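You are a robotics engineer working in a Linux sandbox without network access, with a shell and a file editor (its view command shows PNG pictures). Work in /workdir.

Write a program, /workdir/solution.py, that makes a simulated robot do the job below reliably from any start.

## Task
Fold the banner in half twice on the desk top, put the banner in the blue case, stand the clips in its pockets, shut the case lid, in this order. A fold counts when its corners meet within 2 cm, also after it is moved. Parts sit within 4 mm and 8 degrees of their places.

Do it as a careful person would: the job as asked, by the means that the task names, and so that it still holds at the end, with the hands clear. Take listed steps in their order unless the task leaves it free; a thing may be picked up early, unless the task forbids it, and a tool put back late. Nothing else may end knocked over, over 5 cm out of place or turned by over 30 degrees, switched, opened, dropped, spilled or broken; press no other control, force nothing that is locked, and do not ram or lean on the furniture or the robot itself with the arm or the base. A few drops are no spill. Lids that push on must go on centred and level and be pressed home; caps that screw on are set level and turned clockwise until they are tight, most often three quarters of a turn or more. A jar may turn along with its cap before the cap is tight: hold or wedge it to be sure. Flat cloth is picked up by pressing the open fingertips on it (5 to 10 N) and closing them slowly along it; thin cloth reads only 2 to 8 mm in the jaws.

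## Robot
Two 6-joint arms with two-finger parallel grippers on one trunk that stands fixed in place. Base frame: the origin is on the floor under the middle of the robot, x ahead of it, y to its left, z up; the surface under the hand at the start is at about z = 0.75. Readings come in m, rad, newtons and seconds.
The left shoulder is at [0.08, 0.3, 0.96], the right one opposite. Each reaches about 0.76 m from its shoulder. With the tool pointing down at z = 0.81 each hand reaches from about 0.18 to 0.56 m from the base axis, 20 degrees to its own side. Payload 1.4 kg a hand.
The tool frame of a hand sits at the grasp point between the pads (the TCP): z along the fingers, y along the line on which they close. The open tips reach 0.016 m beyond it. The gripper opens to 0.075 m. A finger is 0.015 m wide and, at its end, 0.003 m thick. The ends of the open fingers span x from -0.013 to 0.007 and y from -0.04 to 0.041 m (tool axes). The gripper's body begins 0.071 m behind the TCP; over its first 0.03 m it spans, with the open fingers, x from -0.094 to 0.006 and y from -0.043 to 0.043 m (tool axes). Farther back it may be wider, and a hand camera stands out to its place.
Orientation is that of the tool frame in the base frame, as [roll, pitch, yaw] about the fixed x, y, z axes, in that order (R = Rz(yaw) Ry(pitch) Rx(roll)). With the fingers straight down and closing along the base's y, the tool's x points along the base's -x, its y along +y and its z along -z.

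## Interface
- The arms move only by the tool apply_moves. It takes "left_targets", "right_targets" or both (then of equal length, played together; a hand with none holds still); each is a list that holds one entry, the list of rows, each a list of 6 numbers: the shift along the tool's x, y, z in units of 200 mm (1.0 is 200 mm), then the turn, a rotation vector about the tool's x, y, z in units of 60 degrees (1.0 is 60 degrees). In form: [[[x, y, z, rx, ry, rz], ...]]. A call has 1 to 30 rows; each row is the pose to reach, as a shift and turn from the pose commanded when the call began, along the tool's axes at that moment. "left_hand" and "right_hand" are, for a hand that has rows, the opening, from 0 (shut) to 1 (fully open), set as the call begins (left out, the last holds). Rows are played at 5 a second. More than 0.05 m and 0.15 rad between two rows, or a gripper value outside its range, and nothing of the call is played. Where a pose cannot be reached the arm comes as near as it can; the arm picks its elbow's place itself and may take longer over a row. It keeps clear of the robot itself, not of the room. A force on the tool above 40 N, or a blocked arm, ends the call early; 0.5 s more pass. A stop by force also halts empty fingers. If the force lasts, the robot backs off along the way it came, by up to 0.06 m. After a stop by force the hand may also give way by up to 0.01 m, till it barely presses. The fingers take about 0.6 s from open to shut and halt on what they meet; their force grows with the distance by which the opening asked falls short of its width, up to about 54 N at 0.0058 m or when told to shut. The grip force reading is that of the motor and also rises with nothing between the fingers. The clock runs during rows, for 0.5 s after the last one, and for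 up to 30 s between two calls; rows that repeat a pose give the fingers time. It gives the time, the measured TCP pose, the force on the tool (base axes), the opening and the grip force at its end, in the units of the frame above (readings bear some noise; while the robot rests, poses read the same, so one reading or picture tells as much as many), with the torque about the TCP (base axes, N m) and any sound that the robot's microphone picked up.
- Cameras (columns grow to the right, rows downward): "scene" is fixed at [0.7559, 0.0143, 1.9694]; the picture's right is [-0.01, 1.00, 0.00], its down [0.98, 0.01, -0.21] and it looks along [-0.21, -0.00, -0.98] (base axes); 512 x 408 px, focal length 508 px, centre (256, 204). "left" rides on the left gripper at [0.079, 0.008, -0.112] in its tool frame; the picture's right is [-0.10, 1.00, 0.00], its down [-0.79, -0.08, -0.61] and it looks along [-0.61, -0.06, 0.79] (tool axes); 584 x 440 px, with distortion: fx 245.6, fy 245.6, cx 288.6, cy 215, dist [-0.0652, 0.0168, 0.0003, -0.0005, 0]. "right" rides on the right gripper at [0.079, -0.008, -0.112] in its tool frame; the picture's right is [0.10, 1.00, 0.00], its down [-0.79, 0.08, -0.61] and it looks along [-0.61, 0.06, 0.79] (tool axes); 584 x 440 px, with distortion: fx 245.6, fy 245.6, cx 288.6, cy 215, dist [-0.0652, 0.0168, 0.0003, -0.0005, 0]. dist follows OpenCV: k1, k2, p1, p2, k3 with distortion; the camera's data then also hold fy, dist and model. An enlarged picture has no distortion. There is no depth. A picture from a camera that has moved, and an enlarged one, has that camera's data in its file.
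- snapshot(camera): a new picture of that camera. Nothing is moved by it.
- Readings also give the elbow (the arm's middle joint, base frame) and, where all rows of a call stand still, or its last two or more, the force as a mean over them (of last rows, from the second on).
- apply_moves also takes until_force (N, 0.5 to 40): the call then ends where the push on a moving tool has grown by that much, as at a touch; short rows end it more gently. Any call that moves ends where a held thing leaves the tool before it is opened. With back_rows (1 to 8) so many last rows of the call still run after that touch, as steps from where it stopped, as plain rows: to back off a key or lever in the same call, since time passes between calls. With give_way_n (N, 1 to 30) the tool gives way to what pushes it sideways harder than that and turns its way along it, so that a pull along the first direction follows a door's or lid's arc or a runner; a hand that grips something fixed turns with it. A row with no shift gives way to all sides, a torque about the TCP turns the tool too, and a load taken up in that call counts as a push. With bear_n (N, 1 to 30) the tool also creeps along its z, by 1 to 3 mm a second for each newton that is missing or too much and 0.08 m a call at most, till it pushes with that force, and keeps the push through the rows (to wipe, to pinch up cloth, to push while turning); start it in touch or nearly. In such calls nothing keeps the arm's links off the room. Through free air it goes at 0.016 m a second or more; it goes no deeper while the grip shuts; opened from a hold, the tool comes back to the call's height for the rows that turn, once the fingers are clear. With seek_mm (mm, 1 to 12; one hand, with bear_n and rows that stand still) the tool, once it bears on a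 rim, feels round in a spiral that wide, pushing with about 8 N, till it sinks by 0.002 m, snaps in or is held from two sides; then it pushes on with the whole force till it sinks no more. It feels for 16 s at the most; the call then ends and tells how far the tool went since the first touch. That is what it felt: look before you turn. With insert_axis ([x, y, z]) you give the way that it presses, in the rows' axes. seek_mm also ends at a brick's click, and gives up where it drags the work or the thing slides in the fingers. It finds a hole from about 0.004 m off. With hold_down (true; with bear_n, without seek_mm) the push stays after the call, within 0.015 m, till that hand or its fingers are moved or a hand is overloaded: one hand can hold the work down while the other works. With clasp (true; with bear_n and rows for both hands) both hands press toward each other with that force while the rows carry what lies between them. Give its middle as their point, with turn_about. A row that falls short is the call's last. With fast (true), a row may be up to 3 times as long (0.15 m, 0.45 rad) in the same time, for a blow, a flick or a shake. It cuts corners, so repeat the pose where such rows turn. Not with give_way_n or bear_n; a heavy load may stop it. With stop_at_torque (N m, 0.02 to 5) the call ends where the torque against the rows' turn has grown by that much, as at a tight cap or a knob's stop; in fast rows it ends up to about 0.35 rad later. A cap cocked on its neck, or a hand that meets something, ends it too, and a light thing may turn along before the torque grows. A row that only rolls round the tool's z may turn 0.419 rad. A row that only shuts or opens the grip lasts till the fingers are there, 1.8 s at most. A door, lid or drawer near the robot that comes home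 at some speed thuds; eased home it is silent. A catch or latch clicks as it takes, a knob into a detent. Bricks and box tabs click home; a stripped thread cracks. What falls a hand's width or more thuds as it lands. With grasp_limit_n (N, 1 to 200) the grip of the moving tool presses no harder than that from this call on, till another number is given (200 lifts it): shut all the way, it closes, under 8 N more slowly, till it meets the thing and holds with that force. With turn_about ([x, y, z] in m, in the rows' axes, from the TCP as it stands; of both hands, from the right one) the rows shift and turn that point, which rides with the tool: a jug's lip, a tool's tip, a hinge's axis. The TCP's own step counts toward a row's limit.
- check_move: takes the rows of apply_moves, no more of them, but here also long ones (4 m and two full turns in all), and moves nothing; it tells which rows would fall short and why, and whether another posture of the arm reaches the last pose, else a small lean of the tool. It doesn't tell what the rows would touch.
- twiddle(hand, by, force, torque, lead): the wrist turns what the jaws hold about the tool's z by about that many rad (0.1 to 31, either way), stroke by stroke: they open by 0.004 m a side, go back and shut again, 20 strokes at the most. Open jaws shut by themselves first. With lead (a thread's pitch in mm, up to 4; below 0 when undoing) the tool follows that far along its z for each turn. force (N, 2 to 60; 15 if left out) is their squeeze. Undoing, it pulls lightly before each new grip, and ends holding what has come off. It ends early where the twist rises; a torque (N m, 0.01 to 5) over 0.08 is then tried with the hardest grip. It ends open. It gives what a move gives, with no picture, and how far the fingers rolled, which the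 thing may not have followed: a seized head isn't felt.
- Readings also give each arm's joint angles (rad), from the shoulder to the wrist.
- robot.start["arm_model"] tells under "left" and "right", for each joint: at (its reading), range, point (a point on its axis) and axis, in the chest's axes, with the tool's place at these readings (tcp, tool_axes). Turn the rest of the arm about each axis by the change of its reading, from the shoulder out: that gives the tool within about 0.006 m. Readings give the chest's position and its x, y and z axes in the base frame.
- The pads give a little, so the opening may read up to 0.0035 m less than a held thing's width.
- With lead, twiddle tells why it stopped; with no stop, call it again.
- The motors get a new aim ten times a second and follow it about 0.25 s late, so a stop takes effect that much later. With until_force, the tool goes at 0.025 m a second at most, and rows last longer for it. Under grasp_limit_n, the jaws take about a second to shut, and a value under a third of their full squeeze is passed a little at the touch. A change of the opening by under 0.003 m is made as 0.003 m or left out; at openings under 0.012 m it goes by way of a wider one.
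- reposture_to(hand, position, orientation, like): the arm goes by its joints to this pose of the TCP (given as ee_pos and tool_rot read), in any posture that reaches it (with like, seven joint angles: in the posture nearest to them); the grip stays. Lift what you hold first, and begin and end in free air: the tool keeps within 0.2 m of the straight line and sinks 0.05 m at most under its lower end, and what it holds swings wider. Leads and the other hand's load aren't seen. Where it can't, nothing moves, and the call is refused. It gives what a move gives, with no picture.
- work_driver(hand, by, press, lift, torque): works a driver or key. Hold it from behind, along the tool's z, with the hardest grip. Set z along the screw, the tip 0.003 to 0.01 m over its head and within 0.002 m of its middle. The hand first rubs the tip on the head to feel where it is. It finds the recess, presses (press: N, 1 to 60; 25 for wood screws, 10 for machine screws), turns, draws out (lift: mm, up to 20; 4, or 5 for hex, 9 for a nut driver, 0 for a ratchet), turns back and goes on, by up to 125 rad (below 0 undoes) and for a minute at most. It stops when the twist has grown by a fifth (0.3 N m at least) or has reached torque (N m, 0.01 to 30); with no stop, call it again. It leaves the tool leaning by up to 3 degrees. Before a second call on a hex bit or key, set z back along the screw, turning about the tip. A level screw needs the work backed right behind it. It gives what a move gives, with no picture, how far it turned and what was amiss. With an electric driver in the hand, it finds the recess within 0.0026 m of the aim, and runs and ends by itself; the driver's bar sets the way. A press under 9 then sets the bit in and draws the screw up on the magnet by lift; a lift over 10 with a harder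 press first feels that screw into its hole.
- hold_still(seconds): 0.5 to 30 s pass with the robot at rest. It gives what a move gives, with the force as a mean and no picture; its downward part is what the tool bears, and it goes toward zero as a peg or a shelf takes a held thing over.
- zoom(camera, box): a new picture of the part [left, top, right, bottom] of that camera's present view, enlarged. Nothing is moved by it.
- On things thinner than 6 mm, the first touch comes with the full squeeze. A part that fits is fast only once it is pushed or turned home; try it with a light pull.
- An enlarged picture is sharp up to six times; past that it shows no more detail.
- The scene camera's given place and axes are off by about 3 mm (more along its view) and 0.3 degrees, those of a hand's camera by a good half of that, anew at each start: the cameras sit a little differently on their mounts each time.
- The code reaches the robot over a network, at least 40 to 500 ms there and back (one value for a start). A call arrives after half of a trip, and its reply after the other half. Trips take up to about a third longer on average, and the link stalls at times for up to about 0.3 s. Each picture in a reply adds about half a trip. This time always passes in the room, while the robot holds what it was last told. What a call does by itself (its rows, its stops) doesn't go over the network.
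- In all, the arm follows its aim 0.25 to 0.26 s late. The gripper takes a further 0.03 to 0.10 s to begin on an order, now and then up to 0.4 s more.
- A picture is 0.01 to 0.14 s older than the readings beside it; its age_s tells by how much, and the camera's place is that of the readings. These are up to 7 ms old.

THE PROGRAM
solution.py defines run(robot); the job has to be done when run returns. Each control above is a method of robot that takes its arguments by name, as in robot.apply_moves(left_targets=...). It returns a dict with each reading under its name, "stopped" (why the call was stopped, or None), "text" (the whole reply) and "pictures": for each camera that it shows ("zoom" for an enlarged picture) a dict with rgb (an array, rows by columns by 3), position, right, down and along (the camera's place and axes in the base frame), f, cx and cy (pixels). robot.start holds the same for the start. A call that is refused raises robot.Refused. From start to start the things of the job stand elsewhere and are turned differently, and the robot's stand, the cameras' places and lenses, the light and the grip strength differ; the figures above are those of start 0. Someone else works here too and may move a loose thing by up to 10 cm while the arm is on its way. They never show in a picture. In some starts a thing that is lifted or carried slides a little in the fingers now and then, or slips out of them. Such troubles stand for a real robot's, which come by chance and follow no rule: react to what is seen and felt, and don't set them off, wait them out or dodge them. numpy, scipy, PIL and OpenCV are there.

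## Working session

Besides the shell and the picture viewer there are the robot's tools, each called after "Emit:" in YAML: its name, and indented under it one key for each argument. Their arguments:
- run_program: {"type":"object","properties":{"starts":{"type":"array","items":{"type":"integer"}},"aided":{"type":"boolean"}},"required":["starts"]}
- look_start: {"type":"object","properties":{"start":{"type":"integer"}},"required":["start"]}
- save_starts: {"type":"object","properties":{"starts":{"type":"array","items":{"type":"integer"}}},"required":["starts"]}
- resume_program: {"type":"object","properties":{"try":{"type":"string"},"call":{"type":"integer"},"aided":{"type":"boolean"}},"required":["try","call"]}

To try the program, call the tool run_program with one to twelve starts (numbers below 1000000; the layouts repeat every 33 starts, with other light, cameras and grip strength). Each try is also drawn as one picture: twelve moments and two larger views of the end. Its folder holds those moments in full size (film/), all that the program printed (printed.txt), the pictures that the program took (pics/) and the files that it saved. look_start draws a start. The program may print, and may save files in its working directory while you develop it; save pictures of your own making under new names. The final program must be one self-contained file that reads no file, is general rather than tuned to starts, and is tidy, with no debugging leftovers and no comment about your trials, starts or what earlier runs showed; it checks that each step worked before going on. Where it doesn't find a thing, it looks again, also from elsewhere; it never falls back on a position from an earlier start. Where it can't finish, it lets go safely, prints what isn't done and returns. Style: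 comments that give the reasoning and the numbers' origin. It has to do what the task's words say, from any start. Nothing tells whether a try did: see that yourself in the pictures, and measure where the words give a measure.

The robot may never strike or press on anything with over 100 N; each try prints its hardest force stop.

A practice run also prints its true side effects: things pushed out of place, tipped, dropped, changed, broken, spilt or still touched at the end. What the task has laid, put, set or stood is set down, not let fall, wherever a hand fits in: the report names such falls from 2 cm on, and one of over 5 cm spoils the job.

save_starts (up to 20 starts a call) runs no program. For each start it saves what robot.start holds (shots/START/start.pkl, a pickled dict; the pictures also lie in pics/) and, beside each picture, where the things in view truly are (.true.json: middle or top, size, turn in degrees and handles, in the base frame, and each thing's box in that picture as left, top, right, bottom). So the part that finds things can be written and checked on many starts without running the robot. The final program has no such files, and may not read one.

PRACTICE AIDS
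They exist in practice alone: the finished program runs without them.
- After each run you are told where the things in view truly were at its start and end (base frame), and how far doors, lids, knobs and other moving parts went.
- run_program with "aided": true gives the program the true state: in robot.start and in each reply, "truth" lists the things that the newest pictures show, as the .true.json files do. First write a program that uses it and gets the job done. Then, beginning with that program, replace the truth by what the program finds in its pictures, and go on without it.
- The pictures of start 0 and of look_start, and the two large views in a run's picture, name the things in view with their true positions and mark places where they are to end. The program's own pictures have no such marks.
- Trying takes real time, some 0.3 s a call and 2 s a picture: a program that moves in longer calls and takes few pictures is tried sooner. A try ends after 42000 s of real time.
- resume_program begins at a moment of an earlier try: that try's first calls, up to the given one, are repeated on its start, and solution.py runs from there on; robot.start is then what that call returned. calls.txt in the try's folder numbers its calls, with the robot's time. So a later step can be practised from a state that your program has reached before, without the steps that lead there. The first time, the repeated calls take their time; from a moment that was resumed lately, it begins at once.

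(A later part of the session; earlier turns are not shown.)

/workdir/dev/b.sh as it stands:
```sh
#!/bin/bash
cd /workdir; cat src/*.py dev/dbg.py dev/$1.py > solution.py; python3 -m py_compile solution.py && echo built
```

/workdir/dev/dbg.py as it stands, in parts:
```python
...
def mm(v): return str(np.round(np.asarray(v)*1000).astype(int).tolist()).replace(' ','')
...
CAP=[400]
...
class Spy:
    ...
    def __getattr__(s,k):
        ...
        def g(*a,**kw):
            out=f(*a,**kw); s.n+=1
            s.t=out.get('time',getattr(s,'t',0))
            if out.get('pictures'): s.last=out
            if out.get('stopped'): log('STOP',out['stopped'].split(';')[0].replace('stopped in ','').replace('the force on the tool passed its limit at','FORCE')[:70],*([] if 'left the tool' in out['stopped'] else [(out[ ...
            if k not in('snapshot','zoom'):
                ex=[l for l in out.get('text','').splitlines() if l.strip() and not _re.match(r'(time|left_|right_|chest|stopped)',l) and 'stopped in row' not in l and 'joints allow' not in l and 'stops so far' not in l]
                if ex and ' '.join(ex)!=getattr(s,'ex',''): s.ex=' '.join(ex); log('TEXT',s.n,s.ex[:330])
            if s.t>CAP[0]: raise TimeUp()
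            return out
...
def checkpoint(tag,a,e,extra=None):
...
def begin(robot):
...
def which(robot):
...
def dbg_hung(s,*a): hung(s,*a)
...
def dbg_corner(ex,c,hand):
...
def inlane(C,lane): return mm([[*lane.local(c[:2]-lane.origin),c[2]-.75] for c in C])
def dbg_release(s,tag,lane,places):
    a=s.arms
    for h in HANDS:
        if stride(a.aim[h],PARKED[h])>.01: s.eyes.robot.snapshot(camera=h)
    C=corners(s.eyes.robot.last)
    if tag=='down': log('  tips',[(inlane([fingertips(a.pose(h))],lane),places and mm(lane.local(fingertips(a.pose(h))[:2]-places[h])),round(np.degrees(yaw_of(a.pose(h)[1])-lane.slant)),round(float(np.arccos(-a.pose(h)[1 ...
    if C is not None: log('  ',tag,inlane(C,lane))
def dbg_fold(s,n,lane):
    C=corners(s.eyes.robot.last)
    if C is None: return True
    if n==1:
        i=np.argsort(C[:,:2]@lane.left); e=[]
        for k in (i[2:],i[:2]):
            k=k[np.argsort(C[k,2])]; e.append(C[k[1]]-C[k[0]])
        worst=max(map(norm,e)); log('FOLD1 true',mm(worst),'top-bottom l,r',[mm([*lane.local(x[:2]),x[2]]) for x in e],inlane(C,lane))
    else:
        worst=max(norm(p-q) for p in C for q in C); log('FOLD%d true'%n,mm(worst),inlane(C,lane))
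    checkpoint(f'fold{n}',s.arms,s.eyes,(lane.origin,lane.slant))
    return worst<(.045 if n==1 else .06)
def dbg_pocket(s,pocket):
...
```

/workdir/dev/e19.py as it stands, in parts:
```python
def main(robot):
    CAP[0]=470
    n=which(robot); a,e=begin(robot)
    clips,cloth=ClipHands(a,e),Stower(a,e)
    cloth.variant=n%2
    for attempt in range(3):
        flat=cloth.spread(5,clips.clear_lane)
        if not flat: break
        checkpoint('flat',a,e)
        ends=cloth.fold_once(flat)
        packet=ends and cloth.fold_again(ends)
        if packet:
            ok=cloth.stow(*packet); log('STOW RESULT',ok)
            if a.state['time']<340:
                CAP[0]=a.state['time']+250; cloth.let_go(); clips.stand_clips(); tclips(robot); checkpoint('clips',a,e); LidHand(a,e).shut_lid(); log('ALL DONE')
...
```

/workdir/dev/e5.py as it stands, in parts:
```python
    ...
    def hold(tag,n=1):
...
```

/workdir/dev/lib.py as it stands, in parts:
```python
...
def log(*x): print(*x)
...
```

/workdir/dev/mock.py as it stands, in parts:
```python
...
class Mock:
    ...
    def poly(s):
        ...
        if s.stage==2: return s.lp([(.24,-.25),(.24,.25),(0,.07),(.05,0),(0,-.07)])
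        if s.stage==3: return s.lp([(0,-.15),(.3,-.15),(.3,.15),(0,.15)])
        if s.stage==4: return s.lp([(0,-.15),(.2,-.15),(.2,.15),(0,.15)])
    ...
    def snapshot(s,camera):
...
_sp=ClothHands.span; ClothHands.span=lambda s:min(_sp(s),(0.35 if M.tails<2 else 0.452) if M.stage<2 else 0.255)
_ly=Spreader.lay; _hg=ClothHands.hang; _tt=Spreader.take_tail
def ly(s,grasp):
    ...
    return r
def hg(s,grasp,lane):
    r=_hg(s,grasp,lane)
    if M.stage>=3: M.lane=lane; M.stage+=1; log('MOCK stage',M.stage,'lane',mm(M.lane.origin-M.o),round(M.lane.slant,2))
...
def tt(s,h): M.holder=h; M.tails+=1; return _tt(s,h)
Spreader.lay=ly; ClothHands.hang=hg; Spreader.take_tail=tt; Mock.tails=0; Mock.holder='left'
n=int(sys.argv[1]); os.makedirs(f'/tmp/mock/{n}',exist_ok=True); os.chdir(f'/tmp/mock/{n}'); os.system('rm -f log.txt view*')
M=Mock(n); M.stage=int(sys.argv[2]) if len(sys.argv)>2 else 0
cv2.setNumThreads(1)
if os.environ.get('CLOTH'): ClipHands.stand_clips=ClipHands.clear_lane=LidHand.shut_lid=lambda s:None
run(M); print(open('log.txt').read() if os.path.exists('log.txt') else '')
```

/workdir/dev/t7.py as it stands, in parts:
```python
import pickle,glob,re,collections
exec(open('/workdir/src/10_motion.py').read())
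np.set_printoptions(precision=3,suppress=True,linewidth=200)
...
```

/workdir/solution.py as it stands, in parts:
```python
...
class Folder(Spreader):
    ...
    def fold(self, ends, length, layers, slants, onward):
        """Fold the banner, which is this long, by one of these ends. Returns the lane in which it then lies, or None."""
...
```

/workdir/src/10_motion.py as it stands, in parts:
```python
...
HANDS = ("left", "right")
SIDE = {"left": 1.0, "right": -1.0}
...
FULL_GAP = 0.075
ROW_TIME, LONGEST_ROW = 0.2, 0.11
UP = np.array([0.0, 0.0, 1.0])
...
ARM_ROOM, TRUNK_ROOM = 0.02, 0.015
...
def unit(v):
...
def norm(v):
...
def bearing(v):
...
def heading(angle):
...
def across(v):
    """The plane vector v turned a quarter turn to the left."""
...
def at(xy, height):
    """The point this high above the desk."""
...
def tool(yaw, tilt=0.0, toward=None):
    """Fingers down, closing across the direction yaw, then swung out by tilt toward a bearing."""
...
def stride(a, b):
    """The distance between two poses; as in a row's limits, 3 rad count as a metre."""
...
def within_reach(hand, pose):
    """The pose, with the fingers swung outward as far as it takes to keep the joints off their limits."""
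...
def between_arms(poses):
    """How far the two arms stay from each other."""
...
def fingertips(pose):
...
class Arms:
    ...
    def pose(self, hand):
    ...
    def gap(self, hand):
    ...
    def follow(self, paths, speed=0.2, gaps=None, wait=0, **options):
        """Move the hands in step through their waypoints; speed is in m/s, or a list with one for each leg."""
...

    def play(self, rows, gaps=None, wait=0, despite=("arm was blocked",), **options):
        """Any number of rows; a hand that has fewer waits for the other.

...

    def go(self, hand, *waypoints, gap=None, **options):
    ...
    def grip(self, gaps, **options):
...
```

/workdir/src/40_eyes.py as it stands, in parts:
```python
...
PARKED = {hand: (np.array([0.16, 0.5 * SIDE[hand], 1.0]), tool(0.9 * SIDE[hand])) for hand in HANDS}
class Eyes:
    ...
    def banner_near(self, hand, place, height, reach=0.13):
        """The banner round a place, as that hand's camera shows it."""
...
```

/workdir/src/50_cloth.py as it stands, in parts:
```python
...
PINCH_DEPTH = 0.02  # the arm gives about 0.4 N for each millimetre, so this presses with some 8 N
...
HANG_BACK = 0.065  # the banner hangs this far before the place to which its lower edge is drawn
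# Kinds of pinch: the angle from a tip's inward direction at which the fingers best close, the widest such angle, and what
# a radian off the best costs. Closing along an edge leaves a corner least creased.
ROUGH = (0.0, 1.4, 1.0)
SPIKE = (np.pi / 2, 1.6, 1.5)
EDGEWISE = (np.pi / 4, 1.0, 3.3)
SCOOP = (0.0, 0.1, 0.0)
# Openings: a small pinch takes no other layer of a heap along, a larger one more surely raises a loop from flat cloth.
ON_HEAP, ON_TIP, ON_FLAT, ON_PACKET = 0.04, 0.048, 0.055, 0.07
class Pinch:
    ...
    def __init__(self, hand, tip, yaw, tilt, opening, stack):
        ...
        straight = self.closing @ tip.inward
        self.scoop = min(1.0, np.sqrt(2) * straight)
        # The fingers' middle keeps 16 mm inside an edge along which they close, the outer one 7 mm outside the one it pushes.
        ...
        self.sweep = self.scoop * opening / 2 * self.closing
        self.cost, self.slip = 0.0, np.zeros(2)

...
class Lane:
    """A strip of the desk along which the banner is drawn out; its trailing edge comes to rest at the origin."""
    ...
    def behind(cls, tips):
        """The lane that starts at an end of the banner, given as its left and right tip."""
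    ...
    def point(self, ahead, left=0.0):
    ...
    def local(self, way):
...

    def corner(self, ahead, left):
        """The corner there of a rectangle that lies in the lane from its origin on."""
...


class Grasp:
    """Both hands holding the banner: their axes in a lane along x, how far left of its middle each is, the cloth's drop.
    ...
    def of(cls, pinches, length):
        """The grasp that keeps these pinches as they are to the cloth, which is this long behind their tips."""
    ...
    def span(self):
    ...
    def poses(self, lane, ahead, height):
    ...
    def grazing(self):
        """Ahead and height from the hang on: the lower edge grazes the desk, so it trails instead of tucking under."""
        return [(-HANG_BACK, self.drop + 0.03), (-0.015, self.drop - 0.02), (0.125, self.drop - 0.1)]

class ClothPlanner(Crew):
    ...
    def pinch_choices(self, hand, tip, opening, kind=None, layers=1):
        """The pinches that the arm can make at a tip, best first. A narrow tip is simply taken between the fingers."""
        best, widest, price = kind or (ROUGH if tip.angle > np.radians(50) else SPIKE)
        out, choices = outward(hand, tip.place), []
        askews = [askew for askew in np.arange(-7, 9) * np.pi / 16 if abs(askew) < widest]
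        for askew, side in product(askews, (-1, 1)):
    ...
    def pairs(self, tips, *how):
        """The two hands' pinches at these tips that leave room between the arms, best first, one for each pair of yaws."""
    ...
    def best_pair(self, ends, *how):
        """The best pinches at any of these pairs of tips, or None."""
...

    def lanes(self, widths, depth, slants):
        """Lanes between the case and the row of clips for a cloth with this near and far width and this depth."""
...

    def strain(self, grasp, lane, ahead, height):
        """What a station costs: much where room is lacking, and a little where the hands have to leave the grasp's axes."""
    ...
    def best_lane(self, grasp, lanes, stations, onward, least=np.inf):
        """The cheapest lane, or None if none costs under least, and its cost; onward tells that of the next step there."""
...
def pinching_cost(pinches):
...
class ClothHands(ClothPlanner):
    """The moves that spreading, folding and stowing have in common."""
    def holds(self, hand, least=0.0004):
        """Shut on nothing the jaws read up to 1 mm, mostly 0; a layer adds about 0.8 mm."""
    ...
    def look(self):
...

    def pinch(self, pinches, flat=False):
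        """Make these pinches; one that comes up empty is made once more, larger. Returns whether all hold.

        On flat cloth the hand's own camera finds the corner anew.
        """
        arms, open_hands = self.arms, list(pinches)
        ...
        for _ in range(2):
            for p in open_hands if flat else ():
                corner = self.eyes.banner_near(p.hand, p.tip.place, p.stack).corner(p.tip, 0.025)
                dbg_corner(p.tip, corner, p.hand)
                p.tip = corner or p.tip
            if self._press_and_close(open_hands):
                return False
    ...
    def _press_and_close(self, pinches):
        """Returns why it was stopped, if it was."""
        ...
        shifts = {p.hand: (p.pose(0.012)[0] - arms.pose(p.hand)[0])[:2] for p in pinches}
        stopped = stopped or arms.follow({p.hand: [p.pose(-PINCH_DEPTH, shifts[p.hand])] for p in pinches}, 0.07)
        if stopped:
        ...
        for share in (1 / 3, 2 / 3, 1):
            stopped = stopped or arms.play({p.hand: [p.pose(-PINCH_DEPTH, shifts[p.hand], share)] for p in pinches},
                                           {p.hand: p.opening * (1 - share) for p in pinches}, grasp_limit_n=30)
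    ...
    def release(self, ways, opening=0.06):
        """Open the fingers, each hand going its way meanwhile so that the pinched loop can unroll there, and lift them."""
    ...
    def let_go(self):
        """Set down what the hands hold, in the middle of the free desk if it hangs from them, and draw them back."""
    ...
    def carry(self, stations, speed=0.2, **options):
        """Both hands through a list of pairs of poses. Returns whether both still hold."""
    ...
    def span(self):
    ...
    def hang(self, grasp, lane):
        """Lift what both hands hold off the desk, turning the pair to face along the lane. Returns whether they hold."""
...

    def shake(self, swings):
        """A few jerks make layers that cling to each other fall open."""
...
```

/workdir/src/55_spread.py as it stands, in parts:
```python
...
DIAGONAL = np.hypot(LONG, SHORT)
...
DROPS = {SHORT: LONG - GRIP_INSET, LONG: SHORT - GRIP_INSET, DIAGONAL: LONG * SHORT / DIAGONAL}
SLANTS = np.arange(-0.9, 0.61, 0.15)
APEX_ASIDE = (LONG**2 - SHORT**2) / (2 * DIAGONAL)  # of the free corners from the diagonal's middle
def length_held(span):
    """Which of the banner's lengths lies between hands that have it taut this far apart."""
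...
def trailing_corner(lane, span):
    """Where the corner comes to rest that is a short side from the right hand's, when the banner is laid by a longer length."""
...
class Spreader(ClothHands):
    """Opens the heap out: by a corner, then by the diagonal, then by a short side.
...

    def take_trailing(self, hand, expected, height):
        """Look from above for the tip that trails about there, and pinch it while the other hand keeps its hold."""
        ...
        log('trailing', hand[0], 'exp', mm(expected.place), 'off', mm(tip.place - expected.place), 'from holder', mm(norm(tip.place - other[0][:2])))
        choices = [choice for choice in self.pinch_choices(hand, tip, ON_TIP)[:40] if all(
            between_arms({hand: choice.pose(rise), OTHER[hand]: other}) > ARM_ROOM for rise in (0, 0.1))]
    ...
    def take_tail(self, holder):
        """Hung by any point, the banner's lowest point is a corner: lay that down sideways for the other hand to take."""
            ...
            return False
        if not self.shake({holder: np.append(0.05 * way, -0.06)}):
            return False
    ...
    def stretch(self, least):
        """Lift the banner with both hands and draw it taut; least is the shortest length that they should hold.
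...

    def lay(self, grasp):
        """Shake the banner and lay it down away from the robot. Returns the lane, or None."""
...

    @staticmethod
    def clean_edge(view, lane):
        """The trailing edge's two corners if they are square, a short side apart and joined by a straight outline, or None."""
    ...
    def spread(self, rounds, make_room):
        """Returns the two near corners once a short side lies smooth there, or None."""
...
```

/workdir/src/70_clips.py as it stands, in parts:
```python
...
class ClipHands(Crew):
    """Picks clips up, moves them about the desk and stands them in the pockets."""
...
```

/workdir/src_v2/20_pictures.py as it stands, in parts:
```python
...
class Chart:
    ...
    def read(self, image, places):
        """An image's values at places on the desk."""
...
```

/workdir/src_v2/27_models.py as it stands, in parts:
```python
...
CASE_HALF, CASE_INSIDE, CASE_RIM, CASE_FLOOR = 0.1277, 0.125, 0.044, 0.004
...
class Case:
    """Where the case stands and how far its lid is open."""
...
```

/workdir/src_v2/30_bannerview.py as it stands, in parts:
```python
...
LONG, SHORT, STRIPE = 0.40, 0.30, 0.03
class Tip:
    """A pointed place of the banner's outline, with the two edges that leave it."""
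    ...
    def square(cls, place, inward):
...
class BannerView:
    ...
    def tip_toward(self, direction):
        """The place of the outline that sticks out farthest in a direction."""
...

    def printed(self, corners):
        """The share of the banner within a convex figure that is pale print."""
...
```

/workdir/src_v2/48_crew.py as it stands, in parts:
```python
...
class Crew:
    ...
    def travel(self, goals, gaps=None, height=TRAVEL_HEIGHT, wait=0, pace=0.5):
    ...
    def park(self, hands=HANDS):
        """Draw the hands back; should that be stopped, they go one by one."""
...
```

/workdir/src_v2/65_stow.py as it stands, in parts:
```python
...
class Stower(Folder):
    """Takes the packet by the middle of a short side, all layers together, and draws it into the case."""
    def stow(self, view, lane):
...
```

```bash
cd /workdir; rm -rf src_v3; cp -r src src_v3; python3 - <<'P'
import re
def sub(f,a,b,n=1):
    s=open(f).read(); assert a in s,(f,a); open(f,'w').write(s.replace(a,b) if n==0 else s.replace(a,b,n))
sub('src/10_motion.py','ROW_TIME, LONGEST_ROW = 0.2, 0.11','ROW_TIME, LONGEST_ROW = 0.2, 0.125')
f='src/50_cloth.py'
sub(f,'''# Kinds of pinch: the angle from a tip's inward direction at which the fingers best close, the widest such angle, and what
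# a radian off the best costs. Closing along an edge leaves a corner least creased.
ROUGH = (0.0, 1.4, 1.0)
SPIKE = (np.pi / 2, 1.6, 1.5)
EDGEWISE = (np.pi / 4, 1.0, 3.3)
SCOOP = (0.0, 0.1, 0.0)
''','''# Kinds of pinch: the angle from a tip's inward direction at which the fingers best close, how far off that they may be,
# and what a radian off costs. Closing along an edge raises a pleat, which runs in from that edge as a fold does.
ROUGH = (0.0, 1.4, 1.0)
SPIKE = (np.pi / 2, 1.6, 1.5)
PLEAT = (np.pi / 2, 0.25, 5.0)
SCOOP = (0.0, 0.1, 0.0)
''')
sub(f,"self.scoop = min(1.0, np.sqrt(2) * straight)","self.scoop = min(1.0, np.sqrt(2) * straight) if straight > 0.25 else 0.0")
sub(f,"self.cost, self.slip = 0.0, np.zeros(2)","self.cost, self.slip, self.depth = 0.0, np.zeros(2), PINCH_DEPTH")
sub(f,"best, widest, price = kind","best, leeway, price = kind")
sub(f,"if abs(askew) < widest]","if abs(abs(askew) - best) < leeway]")
sub(f,"p.pose(-PINCH_DEPTH, shifts[p.hand])","p.pose(-p.depth, shifts[p.hand])")
sub(f,"p.pose(-PINCH_DEPTH, shifts[p.hand], share)","p.pose(-p.depth, shifts[p.hand], share)")
s=open(f).read()
a=s.index('    def lanes(self'); b=s.index('    def strain(')
s=s[:a]+'''    def lanes(self, widths, depth, slants, backs=(0.06,)):
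        """Lanes between the case and the row of clips for a cloth with this near and far width and this depth.

        It stays behind the desk's edge by one of backs, and as far from the robot's beam, which the hands' cameras would meet.
        """
        beside, lanes = self.case.place[1] + CASE_HALF, []
        for slant, back in product(slants, backs):
            spots = np.array([Lane([0, 0], slant).point(ahead, side * width / 2) for ahead, width in zip((0, depth), widths) for side in (1, -1)])
            for apart in np.arange(0.04, max(0.59 - np.ptp(spots[:, 1]), 0.05), 0.04):
                origin = [max(self.edge, 0.24) + back, beside + apart] - spots.min(0)
                lanes.append(Lane(origin, slant, 12 * max(0.0, 0.08 - apart) + 0.2 * abs(slant)))
        return sorted(lanes, key=lambda lane: lane.cost)

'''+s[b:]
a=s.index('    def shake(self')
s=s[:a]+'''    def shake(self, swings, beats=5):
        """Rows to and fro are near the second sway of the hanging cloth: it whips, and layers that cling fall open."""
        rows = {hand: [within_reach(hand, (self.arms.aim[hand][0] + swing * share, self.arms.aim[hand][1]))
                       for share in (1, 0) * beats] for hand, swing in swings.items()}
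        return not self.arms.play(rows, wait=8) and all(map(self.holds, swings))

    def shake_out(self, lane, by=None, beats=5):
        by = by or self.swing
        return self.shake({hand: np.append(by * lane.ahead - 0.005 * SIDE[hand] * lane.left, -0.02) for hand in HANDS}, beats)
'''
s=s.replace('''    def pinch(self, pinches, flat=False):
        """Make these pinches; one that comes up empty is made once more, larger. Returns whether all hold.

        On flat cloth the hand's own camera finds the corner anew.
        """''','''    def pinch(self, pinches, flat=False):
        """Make these pinches; one that comes up empty is made once more, larger. Returns whether all hold."""''')
s=s.replace('''            for p in open_hands if flat else ():
                corner = self.eyes.banner_near(p.hand, p.tip.place, p.stack).corner(p.tip, 0.025)
                dbg_corner(p.tip, corner, p.hand)
                p.tip = corner or p.tip
''','')
open(f,'w').write(s)

f='src/55_spread.py'
sub(f,"np.append(0.05 * way, -0.06)","np.append(self.swing * way, -0.03)")
sub(f,"def take_trailing(self, hand, expected, height):","def take_trailing(self, hand, expected, height, least=0.0):")
sub(f,'''        choices = [choice for choice in self.pinch_choices(hand, tip, ON_TIP)[:40]''','''        if norm(tip.place - other[0][:2]) < least:
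            return False
        choices = [choice for choice in self.pinch_choices(hand, tip, ON_TIP)[:40]''')
s=open(f).read()
a=s.index('    def lay(self, grasp)'); b=s.index('    @staticmethod\n    def clean_edge')
s=s[:a]+'''    def ease_of_first_fold(self, lane):
        """Hands that both point to the left can afterwards turn the banner to the right, as the second fold needs it."""
        return min((pinching_cost(pair) + sum(p.yaw < lane.slant for p in pair) for pair in
                    islice(self.pairs(lane.sides(LONG / 2, SHORT), ON_FLAT, PLEAT), 8)), default=pinching_cost(None))

    def plan_lay(self, grasp):
        """The lane and the stations in it for laying the banner down away from the robot, as far as the arms reach."""
        held, best, least = length_held(grasp.span), None, np.inf
        if held == SHORT:
            onward, fars = self.ease_of_first_fold, (0.34, 0.31)
            lanes = self.lanes((held, held), fars[0], SLANTS, (0.02, 0.06))
        else:
            def onward(lane):
                return pinching_cost(self.pinch_choices("left", trailing_corner(lane, grasp.span), ON_TIP)[:1])

            fars = (min(grasp.drop, 0.26),)
            lanes = self.lanes((2 * APEX_ASIDE if held == DIAGONAL else held, held), fars[0], SLANTS)
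        onward = lru_cache(None)(onward)
        for short, far in enumerate(fars):
            stations = grasp.grazing() + [(far, max(grasp.drop - far - 0.01, 0.02)), (far, 0.012)]
            lane, cost = self.best_lane(grasp, lanes, [stations[-1], stations[0]], onward, least - short)
            if lane:
                best, least = (lane, stations), cost + short
        log('lane', mm(best[0].origin), round(best[0].slant, 2), 'far', round(best[1][-1][0], 2), 'cost', round(least, 1))
        return best

    def lay(self, grasp):
        """Shake the banner and lay it down. Returns the lane, or None."""
        lane, stations = self.plan_lay(grasp)
        if not (self.carry([grasp.poses(lane, -HANG_BACK, grasp.drop + 0.07)]) and self.shake_out(lane)):
            return None
        dbg_hung(self, 'shaken')
        laid = self.carry([grasp.poses(lane, *station) for station in stations], 0.17)
        if laid and length_held(grasp.span) == SHORT: laid = dbg_ear(self, grasp, lane, stations)
        return lane if laid else None

    def lay_by_short_side(self, grasp):
        """The right hand keeps its corner and the left takes the one next to it. Returns the lane, or None."""
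        for _ in range(4):
            lane = grasp and self.lay(grasp)
            if not lane:
                break
            if length_held(grasp.span) == SHORT:
                self.release(dict.fromkeys(HANDS, 0.6 * lane.ahead), 0.05)
                return lane
            self.release({"left": 0.6 * lane.ahead}, 0.05)
            corner = Tip.square(trailing_corner(lane, grasp.span).place, unit(lane.ahead + 0.5 * lane.left))
            if self.take_trailing("left", corner, 0.17, 0.2):
                grasp = self.stretch(SHORT)
            else:
                self.park(["left"])
                grasp = self.holds("right") and self.take_tail("right") and self.stretch(DIAGONAL)
        return None

'''+s[b:]
open(f,'w').write(s)
f='src/50_cloth.py'
sub(f,'''    def corner(self, ahead, left):''','''    def sides(self, ahead, width):
        """The places that far ahead on the left and the right edge of a cloth in the lane."""
        return [Tip.side(self.point(ahead, side * width / 2), -side * self.left) for side in (1, -1)]

    def corner(self, ahead, left):''')
sub(f,"(0.125, self.drop - 0.1)]","(0.125, max(self.drop - 0.1, 0.03))]")
P
cat > src/60_fold.py <<'P'
# ---------------------------------------------------------------------------------------------
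# Folding
# ---------------------------------------------------------------------------------------------

OVERDRAW = 0.03  # the folded banner is drawn on by this much once it lies, which pulls it straight


def strip_middle(lane):
    """The ends of the second fold's line on the strip in a lane: at the free edges, and at the first fold."""
    return [Tip.side(lane.origin, lane.ahead), Tip.side(lane.point(LONG / 2), -lane.ahead)]


def draping(grasp):
    """Ahead and height from the hang till the crease is down."""
    drop = grasp.drop
    return [(-0.05 - OVERDRAW, drop + 0.03), (-0.01 - OVERDRAW, drop - 0.015), (0.5 * drop, 0.45 * drop), (drop - 0.015, 0.025), (drop, 0.012)]


class Folder(Spreader):
    """Each fold: pinch a pleat at both ends of its line and lift it, so that both halves hang down alike, then lay them down.

    The corners are never gripped: they hang free and trail side by side.
    """

    def plan_fold(self, tips, length, layers, slants, onward):
        """The best pinches at these ends of the fold's line and the lane to lay the banner in, or None."""
        lanes = self.lanes([norm(tips[0].place - tips[1].place)] * 2, length / 2, slants, (0.02, 0.07, 0.12))
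        best, least, onward = None, np.inf, lru_cache(None)(onward)
        for pinches in islice(self.pairs(tips, ON_FLAT, PLEAT, layers), 8):
            grasp = Grasp.of(pinches, (length - ON_FLAT) / 2)
            stations, own = draping(grasp), pinching_cost(pinches)
            lane, cost = self.best_lane(grasp, lanes, [stations[-1], stations[0]], onward, least - own)
            if lane:
                best, least = (pinches, lane), cost + own
        log('plan', best and ([(mm(p.tip.place), round(np.degrees(p.yaw)), p.tilt) for p in best[0]], mm(best[1].origin), round(best[1].slant, 2)), round(least, 1))
        return best

    def drape(self, pinches, length, lane, beats):
        """Hang the banner from these pinches and lay it down in the lane. Returns whether it was held all the while."""
        grasp, held = Grasp.of(pinches, (length - ON_FLAT) / 2), Lane.behind([p.tip for p in pinches])
        grasp.lifts = dict.fromkeys(HANDS, 0.0)
        if not self.hang(grasp, held):
            return False
        dbg_halves(self, 'hung', held)
        if beats and not self.shake_out(held, 0.07, beats):
            return False
        if not self.hang(grasp, Lane(lane.point(-0.015), lane.slant)) or not self.carry([self.arms.aim], wait=4):
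            return False
        dbg_halves(self, 'turned', lane)
        if not self.carry([grasp.poses(lane, *station) for station in draping(grasp)], 0.1):
            return False
        dbg_release(self, 'down', lane, None)
        self.release(dict.fromkeys(HANDS, lane.ahead), 0.04)
        dbg_release(self, 'open', lane, None)
        return True

    def ease_of_second_fold(self, lane):
        return pinching_cost(self.best_pair([strip_middle(lane)], ON_FLAT, PLEAT, 2))

    def rectangle(self, view, lane, depth, width):
        """The lane of a rectangle of about this size that the outline shows, and its corners by their (ahead, left) signs."""
        tips = {(ahead, side): view.tip_toward((2 * ahead - 1) * lane.ahead + side * lane.left) for ahead in (0, 1) for side in (1, -1)}
        edge = Lane.behind([tips[0, 1], tips[0, -1]])
        corners = {(ahead, side): view.corner(Tip(tip.place, edge.corner(ahead * depth, side * width / 2).edges), 0.03) or tip
                   for (ahead, side), tip in tips.items()}
        edge = Lane.behind([corners[0, 1], corners[0, -1]])
        log('rectangle', round(edge.slant, 2), [c and (mm(edge.local(c.place - edge.origin)), mm(c.missing)) for c in corners.values()])
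        return edge, corners

    def fold_once(self, view, corners):
        """Short side onto short side. Returns the ends of the second fold's line if the corners meet, else None."""
        near = Lane.behind(corners)
        tips = [view.on_edge(tip) for tip in near.sides(LONG / 2, SHORT)]
        log('mid', [mm(near.local(t.place - near.origin)) for t in tips]); dbg_release(self, 'flat', near, None)
        pinches, lane = self.plan_fold(tips, LONG, 1, np.arange(-1.6, -0.3, 0.2), self.ease_of_second_fold) or (None, None)
        folded = pinches and self.pinch(pinches, flat=True) and (dbg_release(self, 'pinched', near, None) or self.drape(pinches, LONG, lane, 4))
        self.let_go()
        if not folded:
            return None
        view = self.look()
        lane, corners = self.rectangle(view, lane, LONG / 2, SHORT)
        if not dbg_fold(self, 1, lane): return None
        return [view.on_edge(Tip.side((corners[ahead, 1].place + corners[ahead, -1].place) / 2, way * lane.ahead)) for ahead, way in ((0, 1), (1, -1))]

    def packet_pinch(self, tip):
        """The right hand's best pinch at the middle of the packet's side, with the packet to the fingers' left, or None."""
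        return next((p for p in self.pinch_choices("right", tip, ON_PACKET, SCOOP, 4) if p.closing @ across(heading(p.yaw)) > 0), None)

    def fold_again(self, tips):
        """One end of the strip onto the other. Returns the packet's lane if the corners meet, else None."""
        def onward(lane):
            pinch = self.packet_pinch(Tip.side(lane.point(SHORT / 4, -LONG / 4), lane.left))
            return pinching_cost(pinch and [pinch])

        pinches, lane = self.plan_fold(tips, SHORT, 2, np.arange(-0.6, 0.61, 0.2), onward) or (None, None)
        pinches = pinches and dbg_layers(self, pinches)
        folded = pinches and self.drape(pinches, SHORT, lane, 0)
        self.let_go()
        if not folded:
            return None
        view = self.look()
        lane, corners = self.rectangle(view, lane, SHORT / 2, LONG / 2)
        if not dbg_fold(self, 2, lane): return None
        return view, lane
P
python3 - <<'P'
f='/workdir/src/30_bannerview.py'; s=open(f).read()
s=s.replace('''    def printed(self''','''    def on_edge(self, expected):
        """The place on a straight edge, moved in or out to where the outline has that edge."""
        offsets = self.line - expected.place
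        depths = offsets @ expected.inward
        near = (np.abs(offsets @ across(expected.inward)) < 0.03) & (np.abs(depths) < 0.05)
        return Tip.side(expected.place + (np.median(depths[near]) if near.any() else 0) * expected.inward, expected.inward)

    def printed(self''')
open(f,'w').write(s)
P
cat > dev/feas2.py <<'P'
import os,time
os.environ["OMP_NUM_THREADS"]=os.environ["OPENBLAS_NUM_THREADS"]="1"
exec(open('/workdir/dev/lib.py').read())
from types import SimpleNamespace as NS
def one(c):
    global log
    out=[]; log=lambda *x:out.append(' '.join(map(str,x)))
    case=Case(c[1],c[0],0); s=Stower(NS(),NS(case=case,first_case=case)); t=time.time()
    g=Grasp({h:tool(-0.3*SIDE[h]) for h in HANDS},{h:SIDE[h]*.125 for h in HANDS},DROPS[SHORT])
    lane,st=s.plan_lay(g); t1=time.time()
    p=s.plan_fold(lane.sides(.2,SHORT),LONG,1,np.arange(-1.6,-.3,.2),s.ease_of_second_fold); t2=time.time()
    def onward(lane):
        pinch=s.packet_pinch(Tip.side(lane.point(SHORT/4,-LONG/4),lane.left)); return pinching_cost(pinch and [pinch])
    if p: s.plan_fold(strip_middle(p[1]),SHORT,2,np.arange(-.6,.61,.2),onward)
    return f"{c} cpu {t1-t:.0f} {t2-t1:.0f} {time.time()-t2:.0f}\n  "+'\n  '.join(out)
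from multiprocessing import Pool
for r in Pool(2).map(one,[(-.515,.435),(-.465,.485),(-.315,.435),(-.265,.385),(-.265,.485),(-.215,.435),(-.215,.485),(-.165,.385),(-.165,.435),(-.115,.435)],1): print(r)
P
cat dev/lib.py; time python3 dev/feas2.py
```

```text
import glob,json,pickle,os,sys
exec(''.join(open(f).read() for f in sorted(glob.glob('/workdir/src/*.py')))+open('/workdir/dev/dbg.py').read())
np.set_printoptions(precision=4,suppress=True,linewidth=200)
def log(*x): print(*x)
def load(png):
    d=json.load(open(png[:-4]+'.json')); d['rgb']=cv2.imread(png)[...,::-1].copy(); c=Camera(d); c.hidden=np.zeros(c.rgb.shape[:2],bool); return c
(-0.515, 0.435) cpu 3 6 0
  lane [280,3] 0.0 far 0.34 cost 2.2
  plan ([('[480,153]', -90, 0), ('[480,-147]', 90, 0)], '[338,-51]', np.float64(-0.4)) 2.1
  plan ([('[338,-51]', -23, 0.45), ('[523,-129]', -23, 0)], '[280,-207]', np.float64(0.0)) 1.2
(-0.465, 0.485) cpu 2 8 1
  lane [330,-27] 0.0 far 0.34 cost 2.8
  plan ([('[530,123]', 90, 0), ('[530,-177]', 90, 0)], '[478,165]', np.float64(-1.4)) 3.5
  plan ([('[478,165]', -80, 0), ('[512,-32]', 100, 0.45)], '[330,-77]', np.float64(0.0)) 1.5
(-0.315, 0.435) cpu 2 12 1
  lane [280,83] 0.0 far 0.34 cost 2.2
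  plan ([('[480,233]', 90, 0), ('[480,-67]', 90, 0)], '[420,133]', np.float64(-1.2)) 3.0
  plan ([('[420,133]', -69, 0.15), ('[492,-53]', 111, 0.3)], '[380,-7]', np.float64(0.0)) 1.5
(-0.265, 0.385) cpu 2 12 1
  lane [260,133] 0.0 far 0.34 cost 2.4
  plan ([('[460,283]', 90, 0), ('[460,-17]', 90, 0.15)], '[400,183]', np.float64(-1.2)) 3.1
  plan ([('[400,183]', -69, 0.3), ('[472,-3]', 111, 0.15)], '[310,43]', np.float64(0.0)) 1.5
(-0.265, 0.485) cpu 2 13 1
  lane [330,133] 0.0 far 0.34 cost 4.7
  plan ([('[530,283]', -101, 0), ('[530,-17]', 79, 0.45)], '[478,125]', np.float64(-1.4)) 7.7
  plan ([('[478,125]', -80, 0.3), ('[512,-72]', 100, 0.15)], '[380,43]', np.float64(0.0)) 1.5
(-0.215, 0.435) cpu 2 18 1
  lane [280,183] 0.0 far 0.34 cost 3.3
  plan ([('[480,333]', 90, 0), ('[480,33]', 90, 0.45)], '[420,193]', np.float64(-1.2)) 5.2
  plan ([('[420,193]', -69, 0), ('[492,7]', 100, 0.45)], '[330,93]', np.float64(0.0)) 2.5
(-0.215, 0.485) cpu 2 11 2
  lane [415,348] -0.6 far 0.34 cost 5.8
  plan ([('[664,359]', 56, 0.75), ('[495,112]', 56, 0.6)], '[486,317]', np.float64(-1.6)) 9.1
  plan ([('[486,317]', 88, 0), ('[480,117]', 88, 0.75)], '[330,213]', np.float64(0.0)) 2.7
(-0.165, 0.385) cpu 2 21 0
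  lane [282,322] -0.15 far 0.34 cost 4.1
  plan ([('[503,440]', 81, 0), ('[458,144]', 81, 0.6)], '[318,339]', np.float64(-0.4)) 11.6
  plan None inf
(-0.165, 0.435) cpu 2 21 0
  lane [324,326] -0.3 far 0.34 cost 4.6
  plan ([('[560,411]', 73, 0.15), ('[471,124]', 73, 0.6)], '[338,339]', np.float64(-0.4)) 11.9
  plan None inf
(-0.115, 0.435) cpu 2 19 0
  lane [324,376] -0.3 far 0.31 cost 5.9
  plan ([('[560,461]', 73, 0.3), ('[471,174]', 73, 0.75)], '[338,389]', np.float64(-0.4)) 12.5
  plan None inf
real	1m30.619s
user	2m46.643s
sys	0m0.115s
```

```bash
cd /workdir; cat > dev/e20.py <<'P'
def truth_now(s):
    s.eyes.robot.snapshot(camera='scene'); return corners(s.eyes.robot.last)
def dbg_halves(s,tag,lane):
    C=truth_now(s)
    if C is None: return
    m=(fingertips(s.arms.pose('left'))+fingertips(s.arms.pose('right')))/2
    log('  ',tag,mm([[*lane.local((c-m)[:2]),(c-m)[2]] for c in C]),'span',mm(s.span()))
def dbg_ear(s,grasp,lane,stations):
    a=s.arms
    def ear(tag):
        C=truth_now(s); i=np.argsort(C[:,:2]@lane.ahead)[:2]; i=i[np.argsort(i%2)]; v=lane.local((C[i[1]]-C[i[0]])[:2]); d=norm(v)
        is_ear=0.268<d<0.284 and 0.008<v[0]<0.045
        log('EAR' if is_ear else 'no ear',tag,i.tolist(),mm(d),mm(v)); return is_ear
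    def P(l,*st): return [grasp.poses(l,*x) for x in st]
    if not ear('first'): return True
    L=grasp.drop
    for k in s.remedies:
        if not s.carry(P(lane,(0.12,0.6*L),(-HANG_BACK,L+0.06)),0.25): return False
        if k=='A':
            ok=s.shake_out(lane,0.12,10) and s.carry(P(lane,*stations),0.17)
        elif k=='B':
            e=Lane([s.edge,lane.point(0.1)[1]],0.0)
            ok=(s.carry(P(e,(-0.028,L+0.05)),0.15,wait=8) and s.carry(P(e,(-0.028,L-0.1),(0.04,L-0.12),(0.18,L-0.2)),0.12)
                and s.carry(P(e,(0.28,L-0.2)),0.01))
            dbg_halves(s,'edge',e)
            ok=ok and s.carry(P(lane,*stations[3:]),0.12)
        elif k=='C':
            ok=(s.carry(P(lane,(0.2,L+0.05)),0.2,wait=5) and s.carry(P(lane,(0.17,L-0.03),(0.03,L-0.12),(-0.02,L-0.12)),0.15,wait=8)
                and s.carry(P(lane,(-HANG_BACK,L+0.06)),0.2,wait=8) and s.carry(P(lane,*stations),0.17))
        if not ok: return False
        if not ear('after '+k): break
    return True
def dbg_layers(s,pinches):
    a=s.arms; M,Cp=pinches; lane=Lane(M.tip.place,bearing(M.tip.inward))
    def state(tag):
        s.eyes.robot.snapshot(camera='left'); C=corners(s.eyes.robot.last)
        if C is None: C=truth_now(s)
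        log('  layers',tag,inlane(C,lane),'F',a.state['left_force'][2],'gap',a.gap('left'))
        return np.array([norm(C[0]-C[1]),norm(C[2]-C[3])]) if norm(C[0]-C[1])<.35 and norm(C[0]-C[1])>.1 else np.array([norm(C[0]-C[3]),norm(C[1]-C[2])])
    if s.travel({p.hand:p.pose(0.04) for p in pinches},{p.hand:p.opening for p in pinches},0.12,wait=1): return None
    for depth in s.depths:
        before=state('before')
        a.go('left',M.pose(0.012),speed=0.1,wait=1); sh=(M.pose(0.012)[0]-a.pose('left')[0])[:2]
        a.go('left',M.pose(-depth,sh),speed=0.07)
        for share in (.25,.5,.75,1): a.play({'left':[M.pose(-depth,sh)]},{'left':M.opening*(1-share)},grasp_limit_n=40)
        got=before-state('depth %.3f'%depth); log('GATHERED',depth,mm(got))
        if got.min()>0.025:
            a.go('left',M.pose(0.02),speed=0.1,gap=0,despite=("left the tool","arm was blocked"))
            return pinches if s._press_and_close([Cp]) is None and s.holds('right') else None
        a.go('left',M.pose(-0.015,sh),speed=0.07)
        for share in (.33,.66,1): a.play({'left':[M.pose(-0.015,sh)]},{'left':M.opening*share})
        a.go('left',M.pose(0.04),speed=0.1)
    state('undone')
    pairs=[(p,q) for p,q in product(s.pinch_choices('left',M.tip,0.048,SCOOP,2),s.pinch_choices('right',Cp.tip,ON_FLAT,PLEAT,2))
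           if all(between_arms({k.hand:k.pose(r,shut=t) for k in (p,q)})>ARM_ROOM-.005 for r,t in((0,1),(.05,0)))]
    if not pairs: log('no scoop pair'); return None
    pair=min(pairs,key=pinching_cost)
    if not s.pinch(pair,flat=True): return None
    state('scooped')
    if not s.tent: return pair
    a.follow({p.hand:[p.pose(0.04,shut=1)] for p in pair},0.08); state('tent')
    s.release({'left':-pair[0].closing},0.045); state('let go')
    q=pair[1]
    again=[p for p in s.pinch_choices('left',M.tip,0.06,PLEAT,2) if all(between_arms({'left':p.pose(r),'right':q.pose(.02,shut=1)})>ARM_ROOM-.005 for r in(0,.08))]
    if not again: log('no second pleat'); return None
    p=again[0]; p.inset=p.inset+0.006*p.tip.inward
    a.go('right',q.pose(0.015,shut=1),speed=0.08); a.go('left',p.pose(0.08),speed=0.3,gap=0.06,wait=1); state('over')
    a.go('left',p.pose(0.015),speed=0.1,wait=1); sh=(p.pose(0.015)[0]-a.pose('left')[0])[:2]; a.go('left',p.pose(0.002,sh),speed=0.05); state('down')
    a.grip({'left':0.03},grasp_limit_n=30); a.grip({'left':0}); a.go('left',p.pose(0.02),speed=0.1); state('regripped')
    return [p,q] if s.holds('left') else None
def lax_edge(view,lane):
    edge=Lane.behind([view.tip_toward(side*lane.left-lane.ahead) for side in (1,-1)])
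    cs=[view.corner(edge.corner(0,side*SHORT/2),0.04) for side in (1,-1)]
    if None in cs: return None
    bends=np.abs((view.stretch(cs[0].index,cs[1].index)-cs[0].place)@edge.ahead).max(); off=norm(cs[0].place-cs[1].place)-SHORT
    log('edge',mm(cs[0].place),mm(cs[1].place),'off',mm(off),'bends',mm(bends),'missing',mm([c.missing for c in cs]))
    Spreader.view=view
    return cs if -0.025<off<0.012 and bends<0.032 else None
Spreader.clean_edge=staticmethod(lax_edge)
def main(robot):
    CAP[0]=430
    n=which(robot); a,e=begin(robot)
    clips,cloth=ClipHands(a,e),Stower(a,e)
    k=[0,1,2,3,4,5,6,7,10,11,16,22].index(n) if n in (0,1,2,3,4,5,6,7,10,11,16,22) else n
    cloth.variant=k//2%2; cloth.swing=(0.08,0.115)[k%2]; cloth.remedies=('ABC','BCA','CAB')[k%3]; cloth.depths=((.02,.045),(.045,))[k%4==3]; cloth.tent=k//2%2==0
    log('variant',cloth.variant,cloth.swing,cloth.remedies,cloth.depths,cloth.tent)
    for attempt in range(2):
        flat=cloth.spread(5,clips.clear_lane)
        if not flat: break
        checkpoint('flat',a,e)
        ends=cloth.fold_once(Spreader.view,flat)
        packet=ends and cloth.fold_again(ends)
        if packet:
            ok=cloth.stow(*packet); log('STOW RESULT',ok)
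        if ends or a.state['time']>300: break
    cloth.let_go()
P
python3 - <<'P'
f='/workdir/dev/dbg.py'; s=open(f).read()
s=s.replace("""    for h in HANDS:
        if stride(a.aim[h],PARKED[h])>.01: s.eyes.robot.snapshot(camera=h)
    C=corners(s.eyes.robot.last)
    if tag=='down'""","""    if tag in('down','open','pinched'):
        for h in HANDS:
            if stride(a.aim[h],PARKED[h])>.01: s.eyes.robot.snapshot(camera=h)
    C=corners(s.eyes.robot.last)
    if tag=='down'""")
s=s.replace("return worst<(.045 if n==1 else .06)","return worst<(.065 if n==1 else .08)")
open(f,'w').write(s)
f='/workdir/dev/mock.py'; s=open(f).read()
s=s.replace("""_ly=Spreader.lay; _hg=ClothHands.hang;""","""_ly=Spreader.lay; _hg=Folder.drape;""")
s=s.replace("""def hg(s,grasp,lane):
    r=_hg(s,grasp,lane)""","""def hg(s,pinches,length,lane,*k):
    r=_hg(s,pinches,length,lane,*k)""").replace("ClothHands.hang=hg","Folder.drape=hg")
s=s.replace("(0,-.15),(.3,-.15),(.3,.15),(0,.15)","(0,-.15),(.33,-.15),(.33,.15),(0,.15)")
s=s.replace("if os.environ.get('CLOTH')","""if os.environ.get('EAR'):
    _tn=truth_now
    def truth_now(s):
        C=_tn(s)
        if M.stage==2: C=np.array([at(s._l.point(*p),0) for p in((0,-.15),(.025,.125),(.3,.1),(.3,-.1))]) if hasattr(s,'_l') else C
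        return C
    _pl=Spreader.plan_lay
    def pl(s,g): r=_pl(s,g); s._l=r[0]; return r
    Spreader.plan_lay=pl
if os.environ.get('CLOTH')""")
open(f,'w').write(s)
P
dev/b.sh e20; for n in 2 0; do (EAR=1 CLOTH=1 python3 dev/mock.py $n > /tmp/m$n.txt 2>&1 &) ; done; sleep 75; cut -c1-210 /tmp/m2.txt | tail -62; echo; grep -E "MOCK|Trace|Error" /tmp/m0.txt | cut -c1-150 | tail -20
```

```text
built
[144.2|12] EAR first [0, 1] 276 [25,275]
[165.5|13] EAR after C [0, 1] 276 [25,275]
[181.0|13] EAR after A [0, 1] 276 [25,275]
[204.7|13]    edge [[-230,-133,-172],[-164,135,-172],[104,69,-172],[74,-129,-172]] span 246
[207.6|13] EAR after B [0, 1] 276 [25,275]
[207.6|13] MOCK stage 3 lane [72,487] -0.15
[214.6|14]   ban  [[260,73,0],[586,24,0],[631,321,0],[305,370,0]] 0 -750 [330,300,330,300]
[214.6|14] edge [304,371] [258,73] off 1 bends 2 missing [1,2]
[214.6|14] checkpoint flat 124
[214.6|14] mid ['[200,151]', '[200,-151]']
[214.6|14]    flat [[2,-150,0],[332,-149,0],[331,151,0],[1,150,0]]
[214.6|28] plan ([('[502,340]', 81, 0), ('[456,42]', 81, 0.3)], '[401,184]', np.float64(-1.2)) 3.3
[225.5|28] pinch l [502,340] ang 180 yaw 81 tilt 0.0 askew 90  press 0,0,-17 shut 0,0,-17 up -1,-0,22 gap 0.002
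[225.5|28] pinch r [456,42] ang 180 yaw 81 tilt 0.3 askew 90  press -0,-0,-17 shut -0,-0,-17 up 1,1,22 gap 0.002
[225.5|30]    pinched [[2,-150,0],[332,-149,0],[331,151,0],[1,150,0]]
[228.6|30]    hung [[-134,-151,-231],[196,-149,-231],[195,151,-231],[-135,150,-231]] span 255
[238.1|30]    turned [[132,-172,-232],[295,115,-232],[35,264,-232],[-129,-22,-232]] span 255
[243.6|30]   tips [('[[172,136,15]]', None, 90, 0.37), ('[[171,-133,14]]', None, 90, 0.31)]
[243.6|30]    down [[52,-171,0],[216,115,0],[-44,264,0],[-208,-22,0]]
[247.1|31]    open [[52,-171,0],[216,115,0],[-44,264,0],[-208,-22,0]]
[247.1|31] MOCK stage 4 lane [191,449] -1.2
[250.4|31]   ban  [[261,129,0],[261,129,0],[541,238,0],[541,238,0]] 0 -750 [0,300,0,300]
[250.4|31] rectangle -1.2 [('[0,150]', '2'), ('[0,-150]', '2'), ('[203,150]', '1'), ('[202,-150]', '1')]
[250.4|31] FOLD1 true 0 top-bottom l,r ['[0,0,0]', '[0,0,0]'] [[1,-150,0],[1,-150,0],[1,150,0],[1,150,0]]
[250.4|31] checkpoint fold1 151
[250.4|32] plan ([('[401,184]', -69, 0.3), ('[474,-3]', 111, 0.15)], '[310,43]', np.float64(0.0)) 1.5
[255.1|32]   layers before [[0,-150,0],[0,-150,0],[0,150,0],[0,150,0]] F 0 gap 0.055
[261.5|33]   layers depth 0.020 [[0,-150,0],[0,-150,0],[0,150,0],[0,150,0]] F 0 gap 0.002
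[261.5|33] GATHERED 0.02 [0,0]
[266.6|33]   layers before [[0,-150,0],[0,-150,0],[0,150,0],[0,150,0]] F 0 gap 0.055
[273.4|33]   layers depth 0.045 [[0,-150,0],[0,-150,0],[0,150,0],[0,150,0]] F 0 gap 0.002
[273.4|33] GATHERED 0.045 [0,0]
[278.9|33]   layers undone [[0,-150,0],[0,-150,0],[0,150,0],[0,150,0]] F 0 gap 0.055
[289.0|33] pinch l [401,184] ang 180 yaw 21 tilt 0.0 askew 0  press 0,0,-18 shut 22,-0,-19 up 23,-1,23 gap 0.002
[289.0|33] pinch r [474,-3] ang 180 yaw 111 tilt 0.1 askew 90  press 0,0,-17 shut 0,0,-17 up -1,-0,22 gap 0.002
[289.0|34]   layers scooped [[0,-150,0],[0,-150,0],[0,150,0],[0,150,0]] F 0 gap 0.002
[291.7|34]    hung [[-85,112,-180],[-85,112,-180],[215,113,-180],[215,113,-180]] span 142
[295.9|34]    turned [[31,99,-182],[31,99,-182],[311,208,-182],[311,208,-182]] span 141
[300.0|35]   tips [('[[122,58,13]]', None, 0, 0.1), ('[[122,-83,13]]', None, 90, 0.25)]
[300.0|35]    down [[-49,86,0],[-49,86,0],[231,195,0],[231,195,0]]
[303.5|36]    open [[-49,86,0],[-49,86,0],[231,195,0],[231,195,0]]
[303.5|36] MOCK stage 5 lane [100,308] 0.0
[307.8|36]   ban  [[310,-57,0],[310,-57,0],[310,-57,0],[310,-57,0]] 0 -750 [0,0,0,0]
[307.8|36] rectangle -0.0 [('[0,101]', '2'), ('[0,-101]', '2'), ('[151,102]', '3'), ('[152,-101]', '3')]
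[307.8|36] FOLD2 true 0 [[1,-100,0],[1,-100,0],[1,-100,0],[1,-100,0]]
[307.8|36] checkpoint fold2 204
[307.8|37] case [385,-265] [ -0. 105.] 0.98
[307.8|37] STOW [385,-59] 204 0.0 0
[317.9|37] pinch r [385,-59] ang 180 yaw 0 tilt 0.0 askew 0  press 0,-0,-18 shut 34,-0,-19 up 34,1,22 gap 0.002
[317.9|37]    lifted [[18,-87,-25],[18,-87,-25],[18,-87,-25],[18,-87,-25]] [0,0,0,0]
[323.4|37]    over [[18,-87,-25],[18,-87,-25],[18,-87,-25],[18,-87,-25]] [0,0,0,0]
[327.1|38]    over [[18,-87,-25],[18,-87,-25],[18,-87,-25],[18,-87,-25]] [0,0,0,0]
[329.0|39]   tips [('[[161,501,234]]', None, 52, 0.0), ('[[418,-304,18]]', None, -2, 0.32)]
[329.0|39]    down [[341,-365,0],[341,-365,0],[341,-365,0],[341,-365,0]]
[332.3|40]    open [[341,-365,0],[341,-365,0],[341,-365,0],[341,-365,0]]
[334.6|40] case [385,-265] [ -0. 105.] 0.9
[334.6|40]   ban  [[341,-365,0],[341,-365,0],[341,-365,0],[341,-365,0]] 0 -750 [0,0,0,0]
[334.6|40] STOWED x [-45,106] y [-94,107]
[334.6|40] FOLD3 true 0 [[341,-365,0],[341,-365,0],[341,-365,0],[341,-365,0]]
[334.6|40] checkpoint fold3 229
[334.6|40] STOW RESULT True


[105.7|9] MOCK stage 2 lane [70,419] 0.15
[201.2|13] MOCK stage 3 lane [20,398] 0.0
[239.7|31] MOCK stage 4 lane [160,449] -1.2
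[310.8|37] MOCK stage 5 lane [120,308] 0.0
```

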